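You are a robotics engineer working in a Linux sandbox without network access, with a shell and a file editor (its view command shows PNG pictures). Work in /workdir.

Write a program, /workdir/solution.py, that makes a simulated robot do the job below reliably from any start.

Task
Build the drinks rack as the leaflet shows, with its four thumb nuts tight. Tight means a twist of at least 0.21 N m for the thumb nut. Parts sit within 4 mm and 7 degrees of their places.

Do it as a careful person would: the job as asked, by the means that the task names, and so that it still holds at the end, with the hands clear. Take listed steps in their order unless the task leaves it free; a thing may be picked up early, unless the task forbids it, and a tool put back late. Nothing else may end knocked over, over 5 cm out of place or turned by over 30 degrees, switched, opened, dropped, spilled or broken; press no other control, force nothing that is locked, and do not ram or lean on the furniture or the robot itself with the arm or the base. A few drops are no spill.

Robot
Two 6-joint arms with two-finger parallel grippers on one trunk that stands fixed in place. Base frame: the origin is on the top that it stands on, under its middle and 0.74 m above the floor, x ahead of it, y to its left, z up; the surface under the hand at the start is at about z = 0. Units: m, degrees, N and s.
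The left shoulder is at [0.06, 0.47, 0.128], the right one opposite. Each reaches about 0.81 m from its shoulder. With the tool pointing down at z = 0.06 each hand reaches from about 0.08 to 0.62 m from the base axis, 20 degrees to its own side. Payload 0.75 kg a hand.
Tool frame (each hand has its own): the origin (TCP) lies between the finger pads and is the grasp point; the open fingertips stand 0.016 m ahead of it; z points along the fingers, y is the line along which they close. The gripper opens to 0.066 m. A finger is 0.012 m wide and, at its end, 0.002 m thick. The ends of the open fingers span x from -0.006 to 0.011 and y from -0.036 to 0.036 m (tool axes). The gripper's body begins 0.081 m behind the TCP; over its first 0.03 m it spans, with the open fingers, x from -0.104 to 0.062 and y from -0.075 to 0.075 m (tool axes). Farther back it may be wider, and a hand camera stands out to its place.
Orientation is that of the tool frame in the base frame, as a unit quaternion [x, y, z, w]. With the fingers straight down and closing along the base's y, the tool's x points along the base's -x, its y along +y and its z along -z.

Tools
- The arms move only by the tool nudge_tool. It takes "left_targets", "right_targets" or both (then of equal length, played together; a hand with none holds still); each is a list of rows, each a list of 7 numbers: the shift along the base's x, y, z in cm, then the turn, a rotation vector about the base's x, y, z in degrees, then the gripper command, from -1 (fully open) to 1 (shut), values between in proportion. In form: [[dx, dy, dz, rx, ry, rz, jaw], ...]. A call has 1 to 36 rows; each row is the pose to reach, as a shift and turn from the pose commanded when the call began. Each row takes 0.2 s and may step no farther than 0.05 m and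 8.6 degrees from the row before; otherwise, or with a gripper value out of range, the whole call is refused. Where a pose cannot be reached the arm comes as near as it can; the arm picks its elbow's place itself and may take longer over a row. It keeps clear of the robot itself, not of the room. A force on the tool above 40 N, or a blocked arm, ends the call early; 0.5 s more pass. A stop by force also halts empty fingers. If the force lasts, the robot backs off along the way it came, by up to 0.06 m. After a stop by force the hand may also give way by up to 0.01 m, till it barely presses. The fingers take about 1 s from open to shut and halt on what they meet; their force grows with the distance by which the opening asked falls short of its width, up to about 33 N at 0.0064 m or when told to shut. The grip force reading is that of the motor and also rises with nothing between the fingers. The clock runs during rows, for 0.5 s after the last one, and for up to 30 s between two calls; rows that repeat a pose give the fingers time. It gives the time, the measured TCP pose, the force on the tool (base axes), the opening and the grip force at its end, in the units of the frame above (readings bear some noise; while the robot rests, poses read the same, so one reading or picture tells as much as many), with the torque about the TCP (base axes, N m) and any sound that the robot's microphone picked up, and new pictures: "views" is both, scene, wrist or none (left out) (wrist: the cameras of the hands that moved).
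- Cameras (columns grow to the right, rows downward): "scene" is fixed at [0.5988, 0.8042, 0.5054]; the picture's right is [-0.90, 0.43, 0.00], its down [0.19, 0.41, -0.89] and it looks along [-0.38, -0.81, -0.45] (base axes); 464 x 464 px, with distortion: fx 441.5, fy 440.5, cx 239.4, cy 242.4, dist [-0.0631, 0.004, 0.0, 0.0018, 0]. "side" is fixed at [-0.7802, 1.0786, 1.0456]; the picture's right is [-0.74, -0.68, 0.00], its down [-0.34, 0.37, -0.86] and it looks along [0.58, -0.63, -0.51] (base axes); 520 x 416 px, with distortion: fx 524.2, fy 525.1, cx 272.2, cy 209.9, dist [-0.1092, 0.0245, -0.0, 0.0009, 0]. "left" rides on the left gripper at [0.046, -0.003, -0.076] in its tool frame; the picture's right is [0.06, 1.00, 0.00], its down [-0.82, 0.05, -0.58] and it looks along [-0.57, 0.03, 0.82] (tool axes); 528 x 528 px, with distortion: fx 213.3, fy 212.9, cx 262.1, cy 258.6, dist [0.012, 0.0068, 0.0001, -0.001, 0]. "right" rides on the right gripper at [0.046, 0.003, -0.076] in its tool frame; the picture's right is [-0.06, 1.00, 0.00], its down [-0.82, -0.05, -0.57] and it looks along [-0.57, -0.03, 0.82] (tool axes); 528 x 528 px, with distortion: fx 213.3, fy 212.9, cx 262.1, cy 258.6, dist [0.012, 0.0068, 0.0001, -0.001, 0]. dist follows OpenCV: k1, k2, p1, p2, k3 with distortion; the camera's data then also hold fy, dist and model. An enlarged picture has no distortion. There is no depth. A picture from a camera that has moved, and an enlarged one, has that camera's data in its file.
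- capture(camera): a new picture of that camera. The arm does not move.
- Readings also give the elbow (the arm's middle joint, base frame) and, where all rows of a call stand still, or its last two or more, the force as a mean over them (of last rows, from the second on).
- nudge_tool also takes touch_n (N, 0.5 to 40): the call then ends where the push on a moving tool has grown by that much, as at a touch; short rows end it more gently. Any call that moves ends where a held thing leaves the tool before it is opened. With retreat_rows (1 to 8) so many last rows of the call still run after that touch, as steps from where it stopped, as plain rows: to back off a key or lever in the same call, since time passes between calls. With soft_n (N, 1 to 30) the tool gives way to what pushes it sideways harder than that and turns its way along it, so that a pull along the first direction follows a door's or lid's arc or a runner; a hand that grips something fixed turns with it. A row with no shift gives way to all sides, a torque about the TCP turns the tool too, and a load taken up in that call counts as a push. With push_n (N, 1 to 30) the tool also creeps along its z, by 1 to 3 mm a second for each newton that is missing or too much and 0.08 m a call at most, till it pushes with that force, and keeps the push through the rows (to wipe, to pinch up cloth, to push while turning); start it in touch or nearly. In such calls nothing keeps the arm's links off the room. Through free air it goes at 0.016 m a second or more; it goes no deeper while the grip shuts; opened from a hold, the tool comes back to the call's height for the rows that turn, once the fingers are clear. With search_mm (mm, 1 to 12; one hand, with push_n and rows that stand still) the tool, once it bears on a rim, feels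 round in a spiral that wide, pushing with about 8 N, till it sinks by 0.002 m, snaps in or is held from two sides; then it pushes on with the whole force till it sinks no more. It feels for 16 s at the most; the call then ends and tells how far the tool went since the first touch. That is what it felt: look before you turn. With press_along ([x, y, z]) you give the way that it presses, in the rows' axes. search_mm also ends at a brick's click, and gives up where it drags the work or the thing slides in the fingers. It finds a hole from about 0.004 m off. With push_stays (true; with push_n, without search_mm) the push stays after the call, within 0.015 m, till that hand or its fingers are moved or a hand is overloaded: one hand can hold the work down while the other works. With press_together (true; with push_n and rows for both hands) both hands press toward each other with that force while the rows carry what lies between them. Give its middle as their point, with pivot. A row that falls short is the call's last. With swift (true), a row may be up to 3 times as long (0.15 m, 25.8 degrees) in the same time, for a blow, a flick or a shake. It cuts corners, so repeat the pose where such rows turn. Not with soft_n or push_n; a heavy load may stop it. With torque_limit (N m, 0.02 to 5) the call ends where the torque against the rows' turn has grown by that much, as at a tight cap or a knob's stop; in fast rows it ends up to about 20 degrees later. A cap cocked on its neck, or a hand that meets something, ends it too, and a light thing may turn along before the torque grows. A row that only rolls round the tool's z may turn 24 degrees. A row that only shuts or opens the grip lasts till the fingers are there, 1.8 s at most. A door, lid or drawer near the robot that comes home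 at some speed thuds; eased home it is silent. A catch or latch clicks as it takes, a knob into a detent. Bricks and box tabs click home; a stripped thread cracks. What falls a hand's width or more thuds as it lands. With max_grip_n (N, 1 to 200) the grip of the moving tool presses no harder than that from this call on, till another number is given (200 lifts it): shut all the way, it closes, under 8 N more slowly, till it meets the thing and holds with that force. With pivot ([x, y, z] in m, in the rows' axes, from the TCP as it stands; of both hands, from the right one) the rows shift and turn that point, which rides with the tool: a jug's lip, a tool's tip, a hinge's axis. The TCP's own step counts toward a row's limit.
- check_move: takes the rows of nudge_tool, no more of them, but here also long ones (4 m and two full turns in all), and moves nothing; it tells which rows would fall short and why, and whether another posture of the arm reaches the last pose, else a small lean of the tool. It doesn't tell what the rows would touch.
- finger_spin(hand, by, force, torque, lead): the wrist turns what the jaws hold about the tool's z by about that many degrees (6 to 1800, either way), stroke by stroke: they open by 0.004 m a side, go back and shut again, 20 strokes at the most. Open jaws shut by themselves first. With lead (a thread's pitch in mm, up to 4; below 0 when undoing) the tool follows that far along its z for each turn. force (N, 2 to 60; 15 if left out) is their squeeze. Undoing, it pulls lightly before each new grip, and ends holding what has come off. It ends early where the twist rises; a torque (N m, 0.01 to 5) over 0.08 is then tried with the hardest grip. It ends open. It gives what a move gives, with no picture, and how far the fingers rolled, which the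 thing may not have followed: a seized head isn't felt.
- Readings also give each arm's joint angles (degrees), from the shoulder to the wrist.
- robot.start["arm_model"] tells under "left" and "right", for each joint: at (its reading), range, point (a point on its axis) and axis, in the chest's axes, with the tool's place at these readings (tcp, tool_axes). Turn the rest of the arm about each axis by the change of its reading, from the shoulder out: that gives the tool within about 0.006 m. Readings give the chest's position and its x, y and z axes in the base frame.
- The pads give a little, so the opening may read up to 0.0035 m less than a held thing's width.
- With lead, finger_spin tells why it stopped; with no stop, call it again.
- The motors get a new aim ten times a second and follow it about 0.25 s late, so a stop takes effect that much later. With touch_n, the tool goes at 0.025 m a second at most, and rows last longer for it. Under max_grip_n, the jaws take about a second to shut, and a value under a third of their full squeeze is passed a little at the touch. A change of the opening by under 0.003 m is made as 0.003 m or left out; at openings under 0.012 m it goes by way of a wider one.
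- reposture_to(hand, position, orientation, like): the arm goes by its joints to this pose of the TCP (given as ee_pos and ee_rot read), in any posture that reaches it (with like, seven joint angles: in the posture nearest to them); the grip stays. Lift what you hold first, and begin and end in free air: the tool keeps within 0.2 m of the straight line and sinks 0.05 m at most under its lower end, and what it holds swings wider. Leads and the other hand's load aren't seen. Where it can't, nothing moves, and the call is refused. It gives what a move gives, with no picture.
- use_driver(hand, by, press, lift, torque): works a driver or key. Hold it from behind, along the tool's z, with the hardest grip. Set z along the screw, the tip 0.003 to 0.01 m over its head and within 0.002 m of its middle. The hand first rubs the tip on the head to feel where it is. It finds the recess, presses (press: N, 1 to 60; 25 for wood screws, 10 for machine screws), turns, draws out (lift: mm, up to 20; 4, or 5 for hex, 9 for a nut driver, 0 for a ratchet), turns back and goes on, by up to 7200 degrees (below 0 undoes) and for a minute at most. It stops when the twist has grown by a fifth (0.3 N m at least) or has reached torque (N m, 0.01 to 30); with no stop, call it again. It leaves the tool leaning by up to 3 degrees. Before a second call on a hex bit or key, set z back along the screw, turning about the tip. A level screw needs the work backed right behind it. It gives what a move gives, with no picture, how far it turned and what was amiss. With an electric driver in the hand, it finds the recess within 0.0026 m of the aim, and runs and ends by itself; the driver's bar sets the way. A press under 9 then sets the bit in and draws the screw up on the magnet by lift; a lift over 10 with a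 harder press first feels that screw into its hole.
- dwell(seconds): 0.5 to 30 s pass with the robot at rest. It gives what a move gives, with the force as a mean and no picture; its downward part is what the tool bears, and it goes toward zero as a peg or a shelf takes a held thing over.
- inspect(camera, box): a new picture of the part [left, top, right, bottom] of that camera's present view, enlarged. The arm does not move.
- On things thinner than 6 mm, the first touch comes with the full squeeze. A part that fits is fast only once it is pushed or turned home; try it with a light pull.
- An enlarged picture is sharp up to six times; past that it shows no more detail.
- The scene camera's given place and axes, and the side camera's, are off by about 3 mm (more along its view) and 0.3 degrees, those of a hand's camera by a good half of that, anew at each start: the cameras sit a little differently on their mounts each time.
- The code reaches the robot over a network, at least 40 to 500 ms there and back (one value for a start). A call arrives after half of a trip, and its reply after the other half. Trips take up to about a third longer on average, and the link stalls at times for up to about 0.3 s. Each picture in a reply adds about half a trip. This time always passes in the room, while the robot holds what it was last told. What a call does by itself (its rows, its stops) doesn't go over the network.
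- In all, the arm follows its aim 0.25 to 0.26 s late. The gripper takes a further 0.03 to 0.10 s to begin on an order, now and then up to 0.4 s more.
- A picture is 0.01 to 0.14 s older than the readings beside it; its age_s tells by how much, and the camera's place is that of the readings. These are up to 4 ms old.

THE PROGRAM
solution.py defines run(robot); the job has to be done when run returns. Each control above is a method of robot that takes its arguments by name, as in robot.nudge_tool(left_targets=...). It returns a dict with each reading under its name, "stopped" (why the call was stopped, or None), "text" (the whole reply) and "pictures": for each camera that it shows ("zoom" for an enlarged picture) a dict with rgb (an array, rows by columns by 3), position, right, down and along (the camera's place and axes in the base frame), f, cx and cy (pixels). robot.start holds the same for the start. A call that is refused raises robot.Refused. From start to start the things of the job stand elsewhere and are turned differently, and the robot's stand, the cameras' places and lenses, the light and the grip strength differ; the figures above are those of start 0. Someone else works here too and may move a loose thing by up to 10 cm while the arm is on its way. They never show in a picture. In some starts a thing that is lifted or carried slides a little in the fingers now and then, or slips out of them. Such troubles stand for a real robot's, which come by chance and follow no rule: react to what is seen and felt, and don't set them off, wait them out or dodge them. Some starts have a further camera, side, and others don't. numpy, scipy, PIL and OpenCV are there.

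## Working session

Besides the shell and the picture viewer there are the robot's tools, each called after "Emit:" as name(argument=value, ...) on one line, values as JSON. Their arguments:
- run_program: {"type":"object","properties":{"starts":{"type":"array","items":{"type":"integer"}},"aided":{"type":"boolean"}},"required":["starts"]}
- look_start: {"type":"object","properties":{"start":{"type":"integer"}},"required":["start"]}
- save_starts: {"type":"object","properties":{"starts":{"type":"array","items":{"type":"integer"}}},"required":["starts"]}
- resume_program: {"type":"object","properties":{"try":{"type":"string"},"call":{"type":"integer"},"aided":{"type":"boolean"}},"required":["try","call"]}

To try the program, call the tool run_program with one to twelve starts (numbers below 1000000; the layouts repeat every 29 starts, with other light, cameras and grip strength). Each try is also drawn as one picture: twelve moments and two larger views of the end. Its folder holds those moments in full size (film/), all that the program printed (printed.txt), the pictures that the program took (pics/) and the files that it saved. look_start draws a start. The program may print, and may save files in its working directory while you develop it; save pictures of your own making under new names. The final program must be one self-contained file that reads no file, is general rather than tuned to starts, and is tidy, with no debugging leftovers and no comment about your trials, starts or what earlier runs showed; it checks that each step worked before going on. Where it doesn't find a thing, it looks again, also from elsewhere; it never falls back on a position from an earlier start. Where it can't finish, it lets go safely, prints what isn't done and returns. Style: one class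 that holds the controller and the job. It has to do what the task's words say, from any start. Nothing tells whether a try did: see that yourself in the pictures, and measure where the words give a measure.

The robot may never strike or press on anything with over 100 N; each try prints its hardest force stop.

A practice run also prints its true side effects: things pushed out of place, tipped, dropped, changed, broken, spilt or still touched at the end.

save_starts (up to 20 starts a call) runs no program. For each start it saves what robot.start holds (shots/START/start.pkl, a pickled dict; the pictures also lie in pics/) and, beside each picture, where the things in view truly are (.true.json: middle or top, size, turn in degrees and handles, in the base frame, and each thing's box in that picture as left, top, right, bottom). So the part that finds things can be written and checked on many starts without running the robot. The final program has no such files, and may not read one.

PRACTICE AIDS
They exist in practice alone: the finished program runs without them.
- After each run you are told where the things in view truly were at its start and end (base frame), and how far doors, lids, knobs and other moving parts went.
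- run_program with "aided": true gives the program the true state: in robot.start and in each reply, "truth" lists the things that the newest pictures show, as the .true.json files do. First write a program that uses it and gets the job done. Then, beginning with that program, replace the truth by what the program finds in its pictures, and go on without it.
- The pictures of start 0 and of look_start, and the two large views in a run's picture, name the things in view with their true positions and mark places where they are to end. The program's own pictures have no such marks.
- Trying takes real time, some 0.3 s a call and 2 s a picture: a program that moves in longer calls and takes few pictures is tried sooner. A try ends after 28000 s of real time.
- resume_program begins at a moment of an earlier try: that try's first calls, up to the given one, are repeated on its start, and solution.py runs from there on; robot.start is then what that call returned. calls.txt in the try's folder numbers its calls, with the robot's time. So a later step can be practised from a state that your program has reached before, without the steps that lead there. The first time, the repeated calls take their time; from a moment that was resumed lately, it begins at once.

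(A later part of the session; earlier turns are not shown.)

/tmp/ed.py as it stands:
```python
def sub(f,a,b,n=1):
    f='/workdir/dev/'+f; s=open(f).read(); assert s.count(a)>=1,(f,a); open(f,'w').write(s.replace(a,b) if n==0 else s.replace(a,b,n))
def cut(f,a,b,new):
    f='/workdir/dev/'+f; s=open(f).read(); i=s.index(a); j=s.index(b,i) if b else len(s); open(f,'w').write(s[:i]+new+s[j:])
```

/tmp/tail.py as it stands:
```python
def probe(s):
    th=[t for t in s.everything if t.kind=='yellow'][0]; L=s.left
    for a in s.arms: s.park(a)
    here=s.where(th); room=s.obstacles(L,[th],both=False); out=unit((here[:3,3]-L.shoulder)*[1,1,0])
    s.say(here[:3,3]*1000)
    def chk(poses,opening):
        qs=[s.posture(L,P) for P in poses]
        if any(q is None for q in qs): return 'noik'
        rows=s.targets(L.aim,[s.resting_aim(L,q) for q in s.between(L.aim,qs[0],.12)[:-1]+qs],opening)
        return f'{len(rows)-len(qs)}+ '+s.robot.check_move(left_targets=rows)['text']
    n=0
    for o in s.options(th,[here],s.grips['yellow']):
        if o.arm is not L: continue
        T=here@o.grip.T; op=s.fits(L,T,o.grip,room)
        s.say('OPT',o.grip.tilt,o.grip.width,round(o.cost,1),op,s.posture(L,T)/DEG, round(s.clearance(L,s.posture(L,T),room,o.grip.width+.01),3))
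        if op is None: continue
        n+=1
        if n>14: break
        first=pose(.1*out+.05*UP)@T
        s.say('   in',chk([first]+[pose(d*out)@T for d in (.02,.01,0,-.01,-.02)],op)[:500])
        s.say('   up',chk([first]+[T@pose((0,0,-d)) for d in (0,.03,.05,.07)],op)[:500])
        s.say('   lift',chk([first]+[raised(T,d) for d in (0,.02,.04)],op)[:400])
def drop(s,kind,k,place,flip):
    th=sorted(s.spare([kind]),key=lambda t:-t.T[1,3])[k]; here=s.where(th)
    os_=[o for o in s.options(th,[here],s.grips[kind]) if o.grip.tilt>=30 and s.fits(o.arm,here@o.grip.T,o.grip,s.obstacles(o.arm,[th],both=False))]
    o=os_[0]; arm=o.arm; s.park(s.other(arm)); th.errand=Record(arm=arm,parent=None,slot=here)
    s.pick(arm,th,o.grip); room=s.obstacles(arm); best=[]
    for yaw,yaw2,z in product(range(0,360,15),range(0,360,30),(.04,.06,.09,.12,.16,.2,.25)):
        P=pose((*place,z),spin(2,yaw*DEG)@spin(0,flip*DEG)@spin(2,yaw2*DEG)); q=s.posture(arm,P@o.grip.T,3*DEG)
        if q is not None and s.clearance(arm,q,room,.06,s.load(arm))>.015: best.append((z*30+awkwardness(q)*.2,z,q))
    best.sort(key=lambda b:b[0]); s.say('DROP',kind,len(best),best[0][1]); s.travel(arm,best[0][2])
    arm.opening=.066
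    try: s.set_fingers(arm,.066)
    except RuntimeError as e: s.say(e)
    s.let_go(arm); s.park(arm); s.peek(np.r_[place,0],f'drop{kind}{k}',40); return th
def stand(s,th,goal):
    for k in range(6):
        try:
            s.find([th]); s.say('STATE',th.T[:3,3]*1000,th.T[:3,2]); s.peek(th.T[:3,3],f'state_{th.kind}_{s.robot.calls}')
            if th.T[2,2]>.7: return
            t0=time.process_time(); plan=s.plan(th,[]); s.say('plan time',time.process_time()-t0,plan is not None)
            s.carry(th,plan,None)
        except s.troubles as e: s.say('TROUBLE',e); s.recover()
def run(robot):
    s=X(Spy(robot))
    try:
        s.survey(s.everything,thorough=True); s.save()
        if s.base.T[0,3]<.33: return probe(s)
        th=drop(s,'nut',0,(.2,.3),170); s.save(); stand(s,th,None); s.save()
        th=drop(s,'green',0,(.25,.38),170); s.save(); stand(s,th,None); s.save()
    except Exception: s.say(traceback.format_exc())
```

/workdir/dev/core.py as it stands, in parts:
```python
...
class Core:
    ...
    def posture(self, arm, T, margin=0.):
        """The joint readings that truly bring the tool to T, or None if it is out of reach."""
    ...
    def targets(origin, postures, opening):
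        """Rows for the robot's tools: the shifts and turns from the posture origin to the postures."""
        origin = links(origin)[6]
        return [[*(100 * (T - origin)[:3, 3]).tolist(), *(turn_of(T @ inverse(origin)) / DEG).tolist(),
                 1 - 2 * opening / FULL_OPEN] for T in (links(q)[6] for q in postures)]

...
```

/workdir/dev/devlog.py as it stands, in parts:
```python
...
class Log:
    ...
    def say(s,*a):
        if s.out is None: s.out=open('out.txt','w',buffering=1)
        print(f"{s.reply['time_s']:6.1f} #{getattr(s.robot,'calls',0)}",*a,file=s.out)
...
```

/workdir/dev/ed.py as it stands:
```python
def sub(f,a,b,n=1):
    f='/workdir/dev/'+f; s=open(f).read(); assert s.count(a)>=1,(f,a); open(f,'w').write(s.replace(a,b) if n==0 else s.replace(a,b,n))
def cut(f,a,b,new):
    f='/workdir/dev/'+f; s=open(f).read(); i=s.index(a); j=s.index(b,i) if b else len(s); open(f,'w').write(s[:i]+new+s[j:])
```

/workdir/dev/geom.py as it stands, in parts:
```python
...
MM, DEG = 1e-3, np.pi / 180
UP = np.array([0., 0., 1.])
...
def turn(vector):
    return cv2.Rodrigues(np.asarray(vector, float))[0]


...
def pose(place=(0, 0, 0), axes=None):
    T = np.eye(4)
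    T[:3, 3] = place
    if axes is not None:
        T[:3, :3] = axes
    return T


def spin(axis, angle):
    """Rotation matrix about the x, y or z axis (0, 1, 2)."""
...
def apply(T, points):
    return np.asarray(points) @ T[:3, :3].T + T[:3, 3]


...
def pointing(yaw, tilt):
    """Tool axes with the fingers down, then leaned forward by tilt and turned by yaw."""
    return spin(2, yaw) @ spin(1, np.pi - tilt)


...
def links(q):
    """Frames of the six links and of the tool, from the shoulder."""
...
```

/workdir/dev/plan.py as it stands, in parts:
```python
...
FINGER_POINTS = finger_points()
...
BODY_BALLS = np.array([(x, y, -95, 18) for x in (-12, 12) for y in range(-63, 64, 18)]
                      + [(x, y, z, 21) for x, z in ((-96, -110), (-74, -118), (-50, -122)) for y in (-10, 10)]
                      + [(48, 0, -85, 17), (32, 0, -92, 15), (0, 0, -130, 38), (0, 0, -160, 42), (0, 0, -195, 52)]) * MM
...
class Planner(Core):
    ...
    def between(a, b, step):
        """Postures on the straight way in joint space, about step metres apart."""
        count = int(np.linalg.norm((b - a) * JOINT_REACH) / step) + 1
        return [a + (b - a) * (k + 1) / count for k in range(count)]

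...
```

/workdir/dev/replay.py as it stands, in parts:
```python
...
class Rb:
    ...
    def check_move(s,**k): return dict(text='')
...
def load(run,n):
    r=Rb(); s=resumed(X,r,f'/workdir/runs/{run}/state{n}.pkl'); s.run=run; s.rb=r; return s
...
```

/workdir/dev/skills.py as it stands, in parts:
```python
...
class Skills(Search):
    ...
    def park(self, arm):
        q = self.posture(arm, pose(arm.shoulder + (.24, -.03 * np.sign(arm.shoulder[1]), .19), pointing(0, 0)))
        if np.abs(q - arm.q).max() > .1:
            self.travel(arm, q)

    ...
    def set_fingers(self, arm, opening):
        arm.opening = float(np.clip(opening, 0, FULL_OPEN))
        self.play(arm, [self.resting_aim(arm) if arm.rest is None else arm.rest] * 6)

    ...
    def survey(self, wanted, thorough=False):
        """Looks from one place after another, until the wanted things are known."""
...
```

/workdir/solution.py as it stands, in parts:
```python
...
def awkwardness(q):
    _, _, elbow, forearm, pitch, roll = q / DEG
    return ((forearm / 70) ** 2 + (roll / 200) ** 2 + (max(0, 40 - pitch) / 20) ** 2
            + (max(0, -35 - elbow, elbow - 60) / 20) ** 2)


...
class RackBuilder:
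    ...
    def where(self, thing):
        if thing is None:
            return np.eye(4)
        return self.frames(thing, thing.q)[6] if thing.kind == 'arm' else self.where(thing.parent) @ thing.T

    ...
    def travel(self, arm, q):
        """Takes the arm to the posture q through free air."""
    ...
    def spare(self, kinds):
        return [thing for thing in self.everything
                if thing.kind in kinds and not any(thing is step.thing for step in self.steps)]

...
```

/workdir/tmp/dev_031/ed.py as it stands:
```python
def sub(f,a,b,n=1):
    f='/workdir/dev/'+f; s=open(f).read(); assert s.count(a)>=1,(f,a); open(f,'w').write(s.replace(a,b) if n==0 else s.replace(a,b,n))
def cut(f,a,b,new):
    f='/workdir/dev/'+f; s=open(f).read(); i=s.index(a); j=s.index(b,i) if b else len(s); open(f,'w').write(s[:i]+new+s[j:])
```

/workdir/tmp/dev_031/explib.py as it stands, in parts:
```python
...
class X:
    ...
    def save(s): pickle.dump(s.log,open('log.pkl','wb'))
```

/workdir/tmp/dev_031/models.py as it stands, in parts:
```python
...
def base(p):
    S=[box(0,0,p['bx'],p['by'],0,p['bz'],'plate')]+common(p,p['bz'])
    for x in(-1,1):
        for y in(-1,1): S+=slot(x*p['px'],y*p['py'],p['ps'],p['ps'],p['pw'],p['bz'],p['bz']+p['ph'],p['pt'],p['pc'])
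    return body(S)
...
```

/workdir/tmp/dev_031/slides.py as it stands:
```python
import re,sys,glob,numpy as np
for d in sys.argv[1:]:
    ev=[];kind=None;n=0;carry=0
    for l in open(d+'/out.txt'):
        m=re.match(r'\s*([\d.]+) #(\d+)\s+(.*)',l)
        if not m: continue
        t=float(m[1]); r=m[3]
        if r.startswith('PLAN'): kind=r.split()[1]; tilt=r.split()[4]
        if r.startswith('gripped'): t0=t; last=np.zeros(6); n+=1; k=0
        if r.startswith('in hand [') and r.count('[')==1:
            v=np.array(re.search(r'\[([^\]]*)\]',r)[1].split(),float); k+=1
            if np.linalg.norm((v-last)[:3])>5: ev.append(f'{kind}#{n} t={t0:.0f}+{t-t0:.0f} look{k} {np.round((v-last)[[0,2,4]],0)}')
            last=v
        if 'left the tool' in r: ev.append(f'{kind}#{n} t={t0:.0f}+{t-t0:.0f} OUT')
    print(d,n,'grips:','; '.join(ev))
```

```bash
cd /workdir/dev; python3 - <<'E'
from ed import *
cut('/tmp/tail.py','def probe(s):','def drop(','''import re
def probe(s):
    for a in s.arms: s.park(a)
    L=s.left
    for actual,asked in ((.066,.066),(.066,.02),(.02,.02),(0,0)):
        s.set_fingers(L,actual)
        for name,centre,phi in (('ped',L.shoulder,-90),('ped',L.shoulder,-50),('ped',L.shoulder,0),('foot',UP,0),('foot',UP,45),('foot',UP,85)):
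            out=spin(2,phi*DEG)[:,0]; res=[]
            for yaw,tilt,z in ((0,0,.027),(0,0,.05),(0,-35,.027),(90,0,.027),(-90,0,.027),(180,0,.027),(180,-35,.027)):
                R=turn(np.cross(out,UP)*tilt*DEG)@pointing((phi+yaw)*DEG,0)
                qs=[s.posture(L,pose(centre*[1,1,0]+out*r+z*UP,R),-5*DEG) for r in (.2,.17,.14,.12,.1,.08)[:6 if name=='foot' else 5]]
                if any(q is None for q in qs): res.append('noik'); continue
                path=s.between(L.aim,qs[0],.05)+qs[1:]
                rows=[]; last=links(L.aim)[6]; acc=np.zeros(3)
                rows=s.targets(L.aim,path,asked)
                try: t=s.robot.check_move(left_targets=rows)['text']
                except Exception as e: res.append('ref'); continue
                m=re.search(r'\\(row (\\d+): (.*?); short by ([\\d.]+) m',t)
                if not m: res.append('ok'); continue
                k=int(m[1])-1-(len(path)-len(qs))
                res.append(f'{(.2,.17,.14,.12,.1,.08)[k]+float(m[3]):.3f}' if k>=0 and 'body' in m[2] else f'{k}{m[2][:8]}')
            s.say(actual,asked,name,phi,res)
''')
sub('/tmp/tail.py',"""        s.survey(s.everything,thorough=True); s.save()
        if s.base.T[0,3]<.33: return probe(s)
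""","""        if any('yellow' in t['name'] and t['centre'][1]>.3 for t in robot.start['truth']): return probe(s)
        s.survey(s.everything,thorough=True); s.save()
""")
sub('/tmp/tail.py',"o.grip.tilt>=30","o.grip.tilt>=20")
sub('/tmp/tail.py',"""    o=os_[0]; arm""","""    o=max(os_,key=lambda o:o.grip.tilt-o.cost); arm""")
E
python3 build.py debug /tmp/tail.py; python3 -c "
import pickle;print(list(pickle.load(open('/workdir/shots/6/start.pkl','rb')).keys()))"; grep -l yellow ../shots/6/pics/*.true.json; grep FOUND ../runs/035_start16/out.txt | grep nut
```

```text
['stopped', 'text', 'time_s', 'left_ee_pos', 'left_ee_rot', 'left_ft_force', 'left_ft_torque', 'left_gripper_width', 'left_finger_force', 'left_joint angles', 'left_elbow', 'right_ee_pos', 'right_ee_rot', 'right_ft_force', 'right_ft_torque', 'right_gripper_width', 'right_finger_force', 'right_joint angles', 'right_elbow', 'chest position', 'chest axes', 'pictures', 'arm_model']
../shots/6/pics/000_left.true.json
../shots/6/pics/000_right.true.json
../shots/6/pics/000_scene.true.json
../shots/6/pics/000_side.true.json
  19.5 #14 FOUND nut [166.45  65.39  -0.02] 1.0
  19.5 #15 FOUND nut [37.4  76.14  0.03] 1.0
  46.2 #28 FOUND nut [436.96 458.13   0.05] 1.0
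  50.8 #31 FOUND nut [400.07 386.45  -0.05] 1.0Traceback (most recent call last):
  File "<stdin>", line 2, in <module>
  File "/workdir/dev/ed.py", line 4, in cut
    f='/workdir/dev/'+f; s=open(f).read(); i=s.index(a); j=s.index(b,i) if b else len(s); open(f,'w').write(s[:i]+new+s[j:])
                           ~~~~^^^
FileNotFoundError: [Errno 2] No such file or directory: '/workdir/dev//tmp/tail.py'
```

Emit:
run_program(starts=[6,16], aided=true)

```text
start 6: the program ran to its end; ended at 120 s after 83 calls; force stops 0; side effects: none; picture: runs/036_start6/film.png
truly, at the start (base frame, m): upper deck middle [0.394, 0.258, 0.015], turned 5.0 degrees; rack post middle [0.445, -0.303, 0.091], turned -90.0 degrees; bay divider middle [0.245, -0.312, 0.033], turned -90.0 degrees; rack post middle [0.445, -0.361, 0.091], turned -90.0 degrees; bay divider middle [0.245, -0.364, 0.033], turned -90.0 degrees; rack post middle [0.445, -0.419, 0.091], turned -90.0 degrees; bay divider middle [0.245, -0.416, 0.033], turned -90.0 degrees; rack post middle [0.445, -0.477, 0.091], turned -90.0 degrees; bay divider middle [0.245, -0.468, 0.033], turned -90.0 degrees; red bay tag middle [0.174, 0.041, 0.015], turned -33.0 degrees; orange bay tag middle [0.023, -0.262, 0.015], turned -31.0 degrees; yellow bay tag middle [0.055, 0.353, 0.015], turned -31.0 degrees; green bay tag middle [0.124, -0.106, 0.015], turned 133.0 degrees; blue bay tag middle [0.182, -0.232, 0.015], turned -138.0 degrees; purple bay tag middle [0.201, -0.08, 0.015], turned 58.0 degrees; drinks sign middle [0.355, -0.39, 0.038], turned -90.0 degrees
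truly, at the end (base frame, m): upper deck middle [0.394, 0.258, 0.015], turned 5.0 degrees; rack post middle [0.445, -0.303, 0.091], turned -90.0 degrees; bay divider middle [0.245, -0.312, 0.033], turned -90.0 degrees; rack post middle [0.445, -0.361, 0.091], turned -90.0 degrees; bay divider middle [0.245, -0.364, 0.033], turned -90.0 degrees; rack post middle [0.445, -0.419, 0.091], turned -90.0 degrees; bay divider middle [0.245, -0.416, 0.033], turned -90.0 degrees; rack post middle [0.445, -0.477, 0.091], turned -90.0 degrees; bay divider middle [0.245, -0.468, 0.033], turned -90.0 degrees; red bay tag middle [0.174, 0.041, 0.015], turned -33.0 degrees; orange bay tag middle [0.023, -0.262, 0.015], turned -31.0 degrees; yellow bay tag middle [0.055, 0.353, 0.015], turned -31.0 degrees; green bay tag middle [0.124, -0.106, 0.015], turned 133.0 degrees; blue bay tag middle [0.182, -0.232, 0.015], turned -138.0 degrees; purple bay tag middle [0.201, -0.08, 0.015], turned 58.0 degrees; drinks sign middle [0.355, -0.39, 0.038], turned -90.0 degrees

start 16: the program ran to its end; ended at 71 s after 42 calls; force stops 0; side effects: none; picture: runs/036_start16/film.png
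truly, at the start (base frame, m): upper deck middle [0.369, 0.243, 0.015], turned 2.0 degrees; rack post middle [0.495, -0.303, 0.091], turned -90.0 degrees; bay divider middle [0.295, -0.312, 0.033], turned -90.0 degrees; rack post middle [0.495, -0.361, 0.091], turned -90.0 degrees; bay divider middle [0.295, -0.364, 0.033], turned -90.0 degrees; rack post middle [0.495, -0.419, 0.091], turned -90.0 degrees; bay divider middle [0.295, -0.416, 0.033], turned -90.0 degrees; rack post middle [0.495, -0.477, 0.091], turned -90.0 degrees; bay divider middle [0.295, -0.468, 0.033], turned -90.0 degrees; red bay tag middle [0.476, 0.065, 0.015], turned -175.0 degrees; orange bay tag middle [0.132, 0.155, 0.015], turned 176.0 degrees; yellow bay tag middle [0.476, -0.09, 0.015], turned -25.0 degrees; green bay tag middle [0.254, 0.401, 0.015], turned 76.0 degrees; blue bay tag middle [0.142, -0.091, 0.015], turned -96.0 degrees; purple bay tag middle [0.17, -0.348, 0.015], turned 49.0 degrees; drinks sign middle [0.405, -0.39, 0.038], turned -90.0 degrees
truly, at the end (base frame, m): upper deck middle [0.369, 0.243, 0.015], turned 2.0 degrees; rack post middle [0.495, -0.303, 0.091], turned -90.0 degrees; bay divider middle [0.295, -0.312, 0.033], turned -90.0 degrees; rack post middle [0.495, -0.361, 0.091], turned -90.0 degrees; bay divider middle [0.295, -0.364, 0.033], turned -90.0 degrees; rack post middle [0.495, -0.419, 0.091], turned -90.0 degrees; bay divider middle [0.295, -0.416, 0.033], turned -90.0 degrees; rack post middle [0.495, -0.477, 0.091], turned -90.0 degrees; bay divider middle [0.295, -0.468, 0.033], turned -90.0 degrees; red bay tag middle [0.476, 0.065, 0.015], turned -175.0 degrees; orange bay tag middle [0.132, 0.155, 0.015], turned 176.0 degrees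; yellow bay tag middle [0.476, -0.09, 0.015], turned -25.0 degrees; green bay tag middle [0.254, 0.401, 0.015], turned 76.0 degrees; blue bay tag middle [0.142, -0.091, 0.015], turned -96.0 degrees; purple bay tag middle [0.17, -0.348, 0.015], turned 49.0 degrees; drinks sign middle [0.405, -0.39, 0.038], turned -90.0 degrees
```

```bash
cd /workdir/dev; sed -i "s#'/workdir/dev/'+f#__import__('os').path.join('/workdir/dev',f)#g" ed.py; python3 - <<'E'
from ed import *
cut('/tmp/tail.py','def probe(s):','def drop(','''import re
def probe(s):
    for a in s.arms: s.park(a)
    L=s.left; RS=(.2,.17,.14,.12,.1,.08)
    for actual,asked in ((.066,.066),(.066,.02),(.02,.02),(0,0)):
        s.set_fingers(L,actual)
        for name,centre,phi in (('ped',L.shoulder,-90),('ped',L.shoulder,-50),('ped',L.shoulder,0),('foot',UP,0),('foot',UP,45),('foot',UP,85)):
            out=spin(2,phi*DEG)[:,0]; res=[]
            for yaw,tilt,z in ((0,0,.027),(0,0,.05),(0,35,.027),(90,0,.027),(-90,0,.027),(180,0,.027),(180,35,.027)):
                R=turn(np.cross(UP,out)*tilt*DEG)@pointing((phi+yaw)*DEG,0)
                qs=[s.posture(L,pose(centre*[1,1,0]+out*r+z*UP,R),-5*DEG) for r in RS[:6 if name=='foot' else 5]]
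                if any(q is None for q in qs): res.append('noik'); continue
                path=s.between(L.aim,qs[0],.05)+qs[1:]
                rows=s.targets(L.aim,path,asked)
                try: t=s.robot.check_move(left_targets=rows)['text']
                except Exception as e: res.append('ref'); continue
                m=re.search(r'\\(row (\\d+): (.*?); short by ([\\d.]+) m',t)
                if not m: res.append('ok'); continue
                k=int(m[1])-1-(len(path)-len(qs))
                res.append(f'{RS[k]+float(m[3]):.3f}' if k>=0 and 'body' in m[2] else f'{k}{m[2][:8]}')
            s.say(actual,asked,name,phi,res)
''')
sub('/tmp/tail.py',"""        s.survey(s.everything,thorough=True); s.save()
        if s.base.T[0,3]<.33: return probe(s)
""","""        if any('yellow' in t['name'] and t['centre'][1]>.3 for t in robot.start['truth']): return probe(s)
        s.survey(s.everything,thorough=True); s.save()
""")
sub('/tmp/tail.py',"o.grip.tilt>=30","o.grip.tilt>=20")
sub('/tmp/tail.py',"""    o=os_[0]; arm""","""    o=max(os_,key=lambda o:o.grip.tilt-o.cost); arm""")
sub('/tmp/tail.py',"drop(s,'nut',0,","drop(s,'nut',3,")
E
python3 build.py debug /tmp/tail.py; tail -12 ../solution.py; python3 -c "
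from job import *
print(turn(np.cross(UP,[1,0,0])*35*DEG)@pointing(0,0)[:,2])"
```

```text
            if th.T[2,2]>.7: return
            t0=time.process_time(); plan=s.plan(th,[]); s.say('plan time',time.process_time()-t0,plan is not None)
            s.carry(th,plan,None)
        except s.troubles as e: s.say('TROUBLE',e); s.recover()
def run(robot):
    s=X(Spy(robot))
    try:
        if any('yellow' in t['name'] and t['centre'][1]>.3 for t in robot.start['truth']): return probe(s)
        s.survey(s.everything,thorough=True); s.save()
        th=drop(s,'nut',3,(.2,.3),170); s.save(); stand(s,th,None); s.save()
        th=drop(s,'green',0,(.25,.38),170); s.save(); stand(s,th,None); s.save()
    except Exception: s.say(traceback.format_exc())
[-0.57357644  0.         -0.81915204]
```

Emit:
run_program(starts=[6,16], aided=true)

```text
start 6: the program ran to its end; ended at 71 s after 132 calls; force stops 0; side effects: none; picture: runs/037_start6/film.png
truly, at the start (base frame, m): upper deck middle [0.394, 0.258, 0.015], turned 5.0 degrees; rack post middle [0.445, -0.303, 0.091], turned -90.0 degrees; bay divider middle [0.245, -0.312, 0.033], turned -90.0 degrees; rack post middle [0.445, -0.361, 0.091], turned -90.0 degrees; bay divider middle [0.245, -0.364, 0.033], turned -90.0 degrees; rack post middle [0.445, -0.419, 0.091], turned -90.0 degrees; bay divider middle [0.245, -0.416, 0.033], turned -90.0 degrees; rack post middle [0.445, -0.477, 0.091], turned -90.0 degrees; bay divider middle [0.245, -0.468, 0.033], turned -90.0 degrees; red bay tag middle [0.174, 0.041, 0.015], turned -33.0 degrees; orange bay tag middle [0.023, -0.262, 0.015], turned -31.0 degrees; yellow bay tag middle [0.055, 0.353, 0.015], turned -31.0 degrees;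 green bay tag middle [0.124, -0.106, 0.015], turned 133.0 degrees; blue bay tag middle [0.182, -0.232, 0.015], turned -138.0 degrees; purple bay tag middle [0.201, -0.08, 0.015], turned 58.0 degrees; drinks sign middle [0.355, -0.39, 0.038], turned -90.0 degrees
truly, at the end (base frame, m): upper deck middle [0.394, 0.258, 0.015], turned 5.0 degrees; rack post middle [0.445, -0.303, 0.091], turned -90.0 degrees; bay divider middle [0.245, -0.312, 0.033], turned -90.0 degrees; rack post middle [0.445, -0.361, 0.091], turned -90.0 degrees; bay divider middle [0.245, -0.364, 0.033], turned -90.0 degrees; rack post middle [0.445, -0.419, 0.091], turned -90.0 degrees; bay divider middle [0.245, -0.416, 0.033], turned -90.0 degrees; rack post middle [0.445, -0.477, 0.091], turned -90.0 degrees; bay divider middle [0.245, -0.468, 0.033], turned -90.0 degrees; red bay tag middle [0.174, 0.041, 0.015], turned -33.0 degrees; orange bay tag middle [0.023, -0.262, 0.015], turned -31.0 degrees; yellow bay tag middle [0.055, 0.353, 0.015], turned -31.0 degrees; green bay tag middle [0.124, -0.106, 0.015], turned 133.0 degrees; blue bay tag middle [0.182, -0.232, 0.015], turned -138.0 degrees; purple bay tag middle [0.201, -0.08, 0.015], turned 58.0 degrees; drinks sign middle [0.355, -0.39, 0.038], turned -90.0 degrees

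start 16: the program ran to its end; ended at 98 s after 65 calls; force stops 0; side effects: rack nut2 is still touched; picture: runs/037_start16/film.png
truly, at the start (base frame, m): upper deck middle [0.369, 0.243, 0.015], turned 2.0 degrees; rack post middle [0.495, -0.303, 0.091], turned -90.0 degrees; bay divider middle [0.295, -0.312, 0.033], turned -90.0 degrees; rack post middle [0.495, -0.361, 0.091], turned -90.0 degrees; bay divider middle [0.295, -0.364, 0.033], turned -90.0 degrees; rack post middle [0.495, -0.419, 0.091], turned -90.0 degrees; bay divider middle [0.295, -0.416, 0.033], turned -90.0 degrees; rack post middle [0.495, -0.477, 0.091], turned -90.0 degrees; bay divider middle [0.295, -0.468, 0.033], turned -90.0 degrees; red bay tag middle [0.476, 0.065, 0.015], turned -175.0 degrees; orange bay tag middle [0.132, 0.155, 0.015], turned 176.0 degrees; yellow bay tag middle [0.476, -0.09, 0.015], turned -25.0 degrees; green bay tag middle [0.254, 0.401, 0.015], turned 76.0 degrees; blue bay tag middle [0.142, -0.091, 0.015], turned -96.0 degrees; purple bay tag middle [0.17, -0.348, 0.015], turned 49.0 degrees; drinks sign middle [0.405, -0.39, 0.038], turned -90.0 degrees
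truly, at the end (base frame, m): upper deck middle [0.369, 0.243, 0.015], turned 2.0 degrees; rack post middle [0.495, -0.303, 0.091], turned -90.0 degrees; rack post middle [0.495, -0.361, 0.091], turned -90.0 degrees; bay divider middle [0.295, -0.364, 0.033], turned -90.0 degrees; rack post middle [0.495, -0.419, 0.091], turned -90.0 degrees; bay divider middle [0.295, -0.416, 0.033], turned -90.0 degrees; rack post middle [0.495, -0.477, 0.091], turned -90.0 degrees; bay divider middle [0.295, -0.468, 0.033], turned -90.0 degrees; red bay tag middle [0.476, 0.065, 0.015], turned -175.0 degrees; orange bay tag middle [0.132, 0.155, 0.015], turned 176.0 degrees; yellow bay tag middle [0.476, -0.09, 0.015], turned -25.0 degrees; green bay tag middle [0.254, 0.401, 0.015], turned 76.0 degrees; blue bay tag middle [0.142, -0.091, 0.015], turned -96.0 degrees; purple bay tag middle [0.17, -0.348, 0.015], turned 49.0 degrees; drinks sign middle [0.405, -0.39, 0.038], turned -90.0 degrees; thumb nut middle [0.398, 0.389, 0.008], turned -72.0 degrees
```

```bash
cd /workdir; cut -c8-200 runs/037_start6/out.txt | tr -d "',"; tail -8 runs/037_start16/out.txt | cut -c1-200
```

```text
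#10 0.066 0.066 ped -90 [0.136 0.129 0.119 0.171 0joint 6  noik noik]
#15 0.066 0.066 ped -50 [0.139 0.130 0.123 0.176 0.176 noik noik]
#20 0.066 0.066 ped 0 [0.137 0.129 0.120 0.171 0.172 noik noik]
#26 0.066 0.066 foot 0 [ok ok ok noik 0.105 0joint 6  1joint 6 ]
#33 0.066 0.066 foot 45 [0.086 ok ok -3joint 6  0.105 0.124 ok]
#36 0.066 0.066 foot 85 [noik noik noik 0joint 6  0.105 0.133 noik]
#42 0.066 0.02 ped -90 [0.136 0.129 0.119 0.171 0joint 6  noik noik]
#47 0.066 0.02 ped -50 [0.139 0.130 0.123 0.176 0.176 noik noik]
#52 0.066 0.02 ped 0 [0.137 0.129 0.120 0.171 0.172 noik noik]
#58 0.066 0.02 foot 0 [ok ok ok noik 0.105 0joint 6  1joint 6 ]
#65 0.066 0.02 foot 45 [0.086 ok ok -3joint 6  0.105 0.124 ok]
#68 0.066 0.02 foot 85 [noik noik noik 0joint 6  0.105 0.133 noik]
#74 0.02 0.02 ped -90 [0.140 0.132 0.121 0.149 0joint 6  noik noik]
#79 0.02 0.02 ped -50 [0.145 0.135 0.126 0.154 0.154 noik noik]
#84 0.02 0.02 ped 0 [0.140 0.130 0.121 0.147 0.149 noik noik]
#90 0.02 0.02 foot 0 [ok ok ok noik 0.098 0joint 6  1joint 6 ]
#97 0.02 0.02 foot 45 [0.086 ok ok -3joint 6  0.099 0.124 ok]
#100 0.02 0.02 foot 85 [noik noik noik 0joint 6  0.100 0.133 noik]
#106 0 0 ped -90 [0.139 0.132 0.120 0.141 0joint 6  noik noik]
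#111 0 0 ped -50 [0.145 0.135 0.126 0.143 0.142 noik noik]
#116 0 0 ped 0 [0.140 0.131 0.119 0.142 0.142 noik noik]
#122 0 0 foot 0 [ok ok ok noik 0.098 0joint 6  1joint 6 ]
#129 0 0 foot 45 [0.086 ok ok -3joint 6  0.099 0.124 ok]
#132 0 0 foot 85 [noik noik noik 0joint 6  0.100 0.133 noik]
  97.7 #65 Traceback (most recent call last):
  File "solution.py", line 2101, in run
    th=drop(s,'nut',3,(.2,.3),170); s.save(); stand(s,th,None); s.save()
  File "solution.py", line 2083, in drop
    best.sort(key=lambda b:b[0]); s.say('DROP',kind,len(best),best[0][1]); s.travel(arm,best[0][2])
                                                              ~~~~^^^
IndexError: list index out of range
```

```bash
cd /workdir/dev; python3 - <<'E'
from ed import *
cut('/tmp/tail.py','def probe(s):','def drop(','''def probe(s):
    for a in s.arms: s.park(a)
    L=s.left; rng=np.random.default_rng(0); data=[]
    for actual in (.066,.028):
      for name,centre,home in (('ped',L.shoulder,(.22,.3,.2)),('foot',UP,(.16,.12,.22))):
        s.travel(L,s.posture(L,pose(home,pointing(-60*DEG,0)))); s.set_fingers(L,actual); n=0
        while n<(130 if name=='ped' else 110):
            phi=rng.uniform(-120,10) if name=='ped' else rng.uniform(-60,110); out=spin(2,phi*DEG)[:,0]
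            R=turn(np.r_[rng.normal(size=2)*.35,0])@pointing(rng.uniform(-np.pi,np.pi),0); z=.018+.16*rng.uniform()**2.5
            RS=np.arange(.26,.09 if name=='ped' else .02,-.015)
            qs=list(takewhile(lambda q:q is not None,[s.posture(L,pose(centre*[1,1,0]+out*r+z*UP,R)) for r in RS]))
            if len(qs)<7 or abs(qs[0][5])>2.6 or np.abs(np.diff(qs,axis=0)).max()>.6: continue
            path=s.between(L.aim,qs[0],.05)+qs[1:]; rows=s.targets(L.aim,path,actual)
            if len(rows)>36 or max(np.linalg.norm(r[3:6]) for r in rows)>165: continue
            n+=1
            try: t=s.robot.check_move(left_targets=rows)['text']
            except Exception as e: continue
            m=re.search(r'\\(row (\\d+): (.*?); short by ([\\d.]+) m',t)
            k=None if not m else int(m[1])-1-(len(path)-len(qs))
            data.append((name,actual,centre,out,z,R,RS[:len(qs)],k,m and m[2],m and float(m[3])))
    pickle.dump((data,L.shoulder),open('guard.pkl','wb'))
''')
sub('/tmp/tail.py',"""        th=drop(s,'nut',3,(.2,.3),170); s.save(); stand(s,th,None); s.save()
        th=drop(s,'green',0,(.25,.38),170); s.save(); stand(s,th,None); s.save()
""","""        nut=min(s.spare(['nut']),key=lambda t:np.linalg.norm(t.T[:2,3]-(.16,.06))); tag=s.spare(['green'])[0]
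        for th,place in ((nut,(.2,.3)),(tag,(.25,.38)),(nut,(.2,.3)),(tag,(.25,.38))):
            if th.T is not None and th.T[2,2]>.7: drop(s,th,place,125); s.save(); stand(s,th,None); s.save()
""")
sub('/tmp/tail.py',"""def drop(s,kind,k,place,flip):
    th=sorted(s.spare([kind]),key=lambda t:-t.T[1,3])[k]; here=s.where(th)""","""def drop(s,th,place,flip):
    kind=th.kind; k=s.robot.calls; here=s.where(th)""")
sub('/tmp/tail.py',"""    for yaw,yaw2,z in product(range(0,360,15),range(0,360,30),(.04,.06,.09,.12,.16,.2,.25)):""","""    for yaw,yaw2,z,flip in product(range(0,360,20),range(0,360,30),(.04,.06,.09,.12,.16),(140,125,110,95,80)):""")
sub('/tmp/tail.py',"z*30+awkwardness(q)*.2,z,q","z*30+awkwardness(q)*.2-flip/10,(z,flip),q")
sub('/tmp/tail.py',"if o.grip.tilt>=20 and","if o.grip.tilt>=20 and o.grip.width<.03 and")
E
python3 build.py debug /tmp/tail.py; python3 -c "import ast;ast.parse(open('../solution.py').read())"; grep -n "^import re" ../solution.py
```

```text
2054:import re
```

Emit:
run_program(starts=[6,16], aided=true)

```text
start 6: the program ran to its end; ended at 236 s after 492 calls; force stops 0; side effects: none; picture: runs/038_start6/film.png
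truly, at the start (base frame, m): upper deck middle [0.394, 0.258, 0.015], turned 5.0 degrees; rack post middle [0.445, -0.303, 0.091], turned -90.0 degrees; bay divider middle [0.245, -0.312, 0.033], turned -90.0 degrees; rack post middle [0.445, -0.361, 0.091], turned -90.0 degrees; bay divider middle [0.245, -0.364, 0.033], turned -90.0 degrees; rack post middle [0.445, -0.419, 0.091], turned -90.0 degrees; bay divider middle [0.245, -0.416, 0.033], turned -90.0 degrees; rack post middle [0.445, -0.477, 0.091], turned -90.0 degrees; bay divider middle [0.245, -0.468, 0.033], turned -90.0 degrees; red bay tag middle [0.174, 0.041, 0.015], turned -33.0 degrees; orange bay tag middle [0.023, -0.262, 0.015], turned -31.0 degrees; yellow bay tag middle [0.055, 0.353, 0.015], turned -31.0 degrees; green bay tag middle [0.124, -0.106, 0.015], turned 133.0 degrees; blue bay tag middle [0.182, -0.232, 0.015], turned -138.0 degrees; purple bay tag middle [0.201, -0.08, 0.015], turned 58.0 degrees; drinks sign middle [0.355, -0.39, 0.038], turned -90.0 degrees
truly, at the end (base frame, m): upper deck middle [0.394, 0.258, 0.015], turned 5.0 degrees; rack post middle [0.445, -0.303, 0.091], turned -90.0 degrees; bay divider middle [0.245, -0.312, 0.033], turned -90.0 degrees; rack post middle [0.445, -0.361, 0.091], turned -90.0 degrees; bay divider middle [0.245, -0.364, 0.033], turned -90.0 degrees; rack post middle [0.445, -0.419, 0.091], turned -90.0 degrees; bay divider middle [0.245, -0.416, 0.033], turned -90.0 degrees; rack post middle [0.445, -0.477, 0.091], turned -90.0 degrees; bay divider middle [0.245, -0.468, 0.033], turned -90.0 degrees; red bay tag middle [0.174, 0.041, 0.015], turned -33.0 degrees; orange bay tag middle [0.023, -0.262, 0.015], turned -31.0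 degrees; yellow bay tag middle [0.055, 0.353, 0.015], turned -31.0 degrees; green bay tag middle [0.124, -0.106, 0.015], turned 133.0 degrees; blue bay tag middle [0.182, -0.232, 0.015], turned -138.0 degrees; purple bay tag middle [0.201, -0.08, 0.015], turned 58.0 degrees; drinks sign middle [0.355, -0.39, 0.038], turned -90.0 degrees

start 16: the program ran to its end; ended at 108 s after 62 calls; force stops 0; side effects: none; picture: runs/038_start16/film.png
truly, at the start (base frame, m): upper deck middle [0.369, 0.243, 0.015], turned 2.0 degrees; rack post middle [0.495, -0.303, 0.091], turned -90.0 degrees; bay divider middle [0.295, -0.312, 0.033], turned -90.0 degrees; rack post middle [0.495, -0.361, 0.091], turned -90.0 degrees; bay divider middle [0.295, -0.364, 0.033], turned -90.0 degrees; rack post middle [0.495, -0.419, 0.091], turned -90.0 degrees; bay divider middle [0.295, -0.416, 0.033], turned -90.0 degrees; rack post middle [0.495, -0.477, 0.091], turned -90.0 degrees; bay divider middle [0.295, -0.468, 0.033], turned -90.0 degrees; red bay tag middle [0.476, 0.065, 0.015], turned -175.0 degrees; orange bay tag middle [0.132, 0.155, 0.015], turned 176.0 degrees; yellow bay tag middle [0.476, -0.09, 0.015], turned -25.0 degrees; green bay tag middle [0.254, 0.401, 0.015], turned 76.0 degrees; blue bay tag middle [0.142, -0.091, 0.015], turned -96.0 degrees; purple bay tag middle [0.17, -0.348, 0.015], turned 49.0 degrees; drinks sign middle [0.405, -0.39, 0.038], turned -90.0 degrees
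truly, at the end (base frame, m): upper deck middle [0.369, 0.243, 0.015], turned 2.0 degrees; rack post middle [0.495, -0.303, 0.091], turned -90.0 degrees; rack post middle [0.495, -0.361, 0.091], turned -90.0 degrees; bay divider middle [0.295, -0.364, 0.033], turned -90.0 degrees; rack post middle [0.495, -0.419, 0.091], turned -90.0 degrees; bay divider middle [0.295, -0.416, 0.033], turned -90.0 degrees; rack post middle [0.495, -0.477, 0.091], turned -90.0 degrees; bay divider middle [0.295, -0.468, 0.033], turned -90.0 degrees; red bay tag middle [0.476, 0.065, 0.015], turned -175.0 degrees; orange bay tag middle [0.132, 0.155, 0.015], turned 176.0 degrees; yellow bay tag middle [0.476, -0.09, 0.015], turned -25.0 degrees; green bay tag middle [0.254, 0.401, 0.015], turned 76.0 degrees; blue bay tag middle [0.142, -0.091, 0.015], turned -96.0 degrees; purple bay tag middle [0.17, -0.348, 0.015], turned 49.0 degrees; drinks sign middle [0.405, -0.39, 0.038], turned -90.0 degrees; thumb nut middle [0.398, 0.389, 0.008], turned -72.0 degrees
```

```bash
cd /workdir; sed -n '/SAVED/,$p' runs/038_start16/out.txt | tail -12 | cut -c1-200; cd dev; cat > t_.py <<'E'
from job import *
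import pickle
np.set_printoptions(precision=1,suppress=True,linewidth=200)
data,sh=pickle.load(open('/workdir/runs/038_start6/guard.pkl','rb'))
from collections import Counter
print(Counter((d[0],d[8],d[7] is not None and d[7]<=0) for d in data))
def hand(T,o):
    f=FINGER_POINTS+(0,o/2,0); p=np.r_[f,f*[1,-1,1]]; b=np.r_[np.c_[p,np.full(len(p),MM)],BODY_BALLS]; return np.c_[apply(T,b[:,:3]),b[:,3]]
S={'ped':[],'foot':[]}
for name,o,c,out,z,R,RS,k,why,short in data:
    if k is not None and k>0 and 'body' in why: S[name].append((hand(pose(c*[1,1,0]+out*(RS[k]+short)+z*UP,R),o),c,o,z,RS[k]+short))
from scipy.optimize import least_squares
for name,zs,r0 in (('ped',[0,.02,.05,.08,.11,.14,.18,.24,.32],[.13,.13,.12,.11,.1,.09,.08,.07,.06]),('foot',[0,.04,.08,.11,.15,.25,.35],[.065,.065,.055,.045,.035,.035,.035])):
    def gaps(r):
        out=[]
        for b,c,o,z,_ in S[name]:
            x=np.minimum(0,(.08-b[:,2])*.287) if name=='foot' else c[0]
            g=np.hypot(b[:,0]-x,b[:,1]-c[1])-b[:,3]-np.interp(b[:,2],zs,r); out.append((g.min(),g.argmin(),b[g.argmin(),2]))
        return np.array(out)
    f=least_squares(lambda r:np.r_[gaps(r)[:,0],.3*np.diff(r,2)],r0,loss='soft_l1',f_scale=.005); g=gaps(f.x); n=2*len(FINGER_POINTS)
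    print(name,len(g),f.x*1000,np.percentile(g[:,0],[0,5,25,50,75,95,100])*1000)
    for lab,m in (('fingers',g[:,1]<n),('body',g[:,1]>=n)):
        if m.any(): print('  ',lab,m.sum(),np.percentile(g[m,0],[0,5,25,50,75,95,100])*1000,np.percentile(g[m,2],[0,25,50,75,100])*1000)
E
python3 t_.py
```

```text
    if th.T is not None and th.T[2,2]>.7: drop(s,th,place,125); s.save(); stand(s,th,None); s.save()
                                          ~~~~^^^^^^^^^^^^^^^^
  File "solution.py", line 2088, in drop
    s.let_go(arm); s.park(arm); s.peek(np.r_[place,0],f'drop{kind}{k}',40); return th
    ~~~~~~~~^^^^^
  File "solution.py", line 1673, in let_go
    self.glide(arm, self.where(arm) @ pose((0, 0, -.03)), free=False)
    ~~~~~~~~~~^^^^^^^^^^^^^^^^^^^^^^^^^^^^^^^^^^^^^^^^^^^^^^^^^^^^^^^
  File "solution.py", line 1438, in glide
    raise RuntimeError('a place is out of reach')
RuntimeError: a place is out of reach

Counter({('foot', "the arm would meet the robot's body", False): 215, ('ped', "the arm would meet the robot's body", False): 210, ('ped', None, False): 49, ('foot', None, False): 4, ('ped', "the arm would meet the robot's body", True): 1, ('foot', "the arm would meet the robot's body", True): 1})
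ped 210 [ 96.4 108.4 112.3 115.1  56.4  44.   30.2   9.6  -8.6] [-31.2 -11.4  -4.3  -0.1   4.   12.8  31. ]
   fingers 182 [-31.2  -9.2  -4.5  -0.2   3.5  10.9  31. ] [ 19.6  75.   77.4  79.7 187. ]
   body 28 [-18.2 -12.4  -2.9   2.1  10.3  18.1  22.5] [ 68.9  86.2  91.4 157.5 249. ]
foot 215 [ 39.9  56.   36.7  24.9  17.9  16.8 -25.7] [-27.9  -7.2  -2.    0.1   2.3   5.3   8.2]
   fingers 95 [-8.5 -3.5 -1.   0.9  2.7  4.8  7.5] [  5.3  39.6  43.5  75.7 230.8]
   body 120 [-27.9 -10.   -2.7  -0.8   1.7   5.6   8.2] [ 31.3 119.8 151.2 206.8 310.4]
```

```bash
cd /workdir/dev; cat > t_.py <<'E'
from job import *
import pickle
np.set_printoptions(precision=1,suppress=True,linewidth=200)
data,sh=pickle.load(open('/workdir/runs/038_start6/guard.pkl','rb'))
S=[(pose(c*[1,1,0]+out*(RS[k]+short)+z*UP,R),c,o,name) for name,o,c,out,z,R,RS,k,why,short in data if k is not None and k>0 and 'body' in why]
from scipy.optimize import least_squares
P=[s for s in S if s[3]=='ped']
def cyl(b,c,R,H):
    a=np.hypot(b[:,0]-c[0],b[:,1]-c[1])-R; h=b[:,2]-H
    return np.hypot(np.maximum(a,0),np.maximum(h,0))+np.minimum(np.maximum(a,h),0)-b[:,3]
def caps(b,c,R,z0,z1): return np.sqrt((b[:,0]-c[0])**2+(b[:,1]-c[1])**2+(b[:,2]-np.clip(b[:,2],z0,z1))**2)-R-b[:,3]
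def fing(p,o):
    x0,y0,z0,x1,y1,z1,r0,r1=p; t=np.linspace(0,1,9)[:,None]
    b=np.array([x0,y0+o/2,z0,r0])*(1-t)+np.array([x1,y1+o/2,z1,r1])*t
    return np.r_[b,b*[1,-1,1,1]]
def body(T,c):
    b=np.c_[apply(T,BODY_BALLS[:,:3]),BODY_BALLS[:,3]]; return b
for lab,f,p0 in (('cyl',lambda b,c,p:cyl(b,c,*p),[.11,.08]),('caps',lambda b,c,p:caps(b,c,p[0],-1,p[1]),[.11,.03])):
    def res(p):
        out=[]
        for T,c,o,_ in P:
            b=fing(p[:8],o); b=np.c_[apply(T,b[:,:3]),b[:,3]]; B=body(T,c)
            out.append(min(f(b,c,p[8:10]).min(),f(B,c,p[8:10]).min()-p[10],cyl(np.r_[b,B],c,p[11],.2).min()))
        return np.array(out)
    r=least_squares(res,[.003,.014,-.005,.003,.014,-.06,.025,.025,*p0,0,.05],loss='soft_l1',f_scale=.002)
    print(lab,r.x*1000,np.percentile(res(r.x),[0,5,25,50,75,95,100])*1000)
E
python3 t_.py
```

```text
cyl [  5.6  -1.5   5.9  -2.4   4.6 -61.4  21.1  43.2 101.1  80.8   9.4  21.3] [-13.6  -8.9  -4.2   0.1   3.3   7.8  19.3]
caps [  3.2   0.6 -12.1  -1.9   6.2 -60.3  24.6  42.5 111.2  28.9   4.8  20.6] [-21.3 -13.7  -5.7   0.    5.2  10.7  16.3]
```

```bash
cd /workdir/dev; cat >> t_.py <<'E'
G=np.array([g for g in product((0,.5,1),(0,.5,1),np.linspace(0,1,7))])
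def fbox(p,o):
    b=np.array(p[0:3])+(np.array(p[3:6])-p[0:3])*G+(0,o/2,0); return np.r_[b,b*[1,-1,1]]
def taper(p,o):
    lo=np.array([p[0],p[1]])*(1-G[:,2:])+np.array(p[2:4])*G[:,2:]; hi=np.array(p[4:6])*(1-G[:,2:])+np.array(p[6:8])*G[:,2:]
    b=np.c_[lo+(hi-lo)*G[:,:2],.016-.098*G[:,2]]+(0,o/2,0); return np.r_[b,b*[1,-1,1]]
for lab,f,p0 in (('box',fbox,[-.022,0,-.082,.028,.029,.016]),('taper',taper,[-.002,0,-.022,.004,.01,.003,.028,.029])):
    def res(p):
        out=[]
        for T,c,o,_ in P:
            b=apply(T,f(p,o)); b=np.c_[b,np.full(len(b),p[-4])]; B=body(T,c)
            out.append(min(cyl(b,c,*p[-3:-1]).min(),cyl(B,c,*p[-3:-1]).min()-p[-1]))
        return np.array(out)
    r=least_squares(res,[*p0,.005,.105,.08,0],loss='soft_l1',f_scale=.002); e=res(r.x)
    print(lab,r.x*1000,np.percentile(e,[0,5,25,50,75,95,100])*1000)
    phi=np.array([np.degrees(np.arctan2(*(T[:3,3]-c)[1::-1])) for T,c,_,_ in P])
    print([round(1000*np.median(e[(phi>a)&(phi<a+13)]),1) for a in range(-120,10,13)])
E
python3 t_.py | tail -4
```

```text
box [-15.7 -22.2 -81.   22.9  19.9   3.  -66.7 171.7 163.6 -67.7] [-14.8  -9.3  -3.9  -0.    4.6  13.2  36.7]
[np.float64(0.6), np.float64(-0.3), np.float64(-2.5), np.float64(-2.7), np.float64(-3.0), np.float64(1.1), np.float64(1.8), np.float64(2.4), np.float64(1.7), np.float64(2.6)]
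taper [-15.3 -18.1 -41.2   5.5  24.6  13.8  34.4  47.3 -42.  141.8 131.1 -37.5] [-12.9  -8.1  -3.3   0.1   3.2   7.8  37.4]
[np.float64(1.3), np.float64(1.4), np.float64(-2.2), np.float64(-4.0), np.float64(-3.0), np.float64(1.3), np.float64(3.2), np.float64(2.0), np.float64(-0.5), np.float64(2.0)]
```

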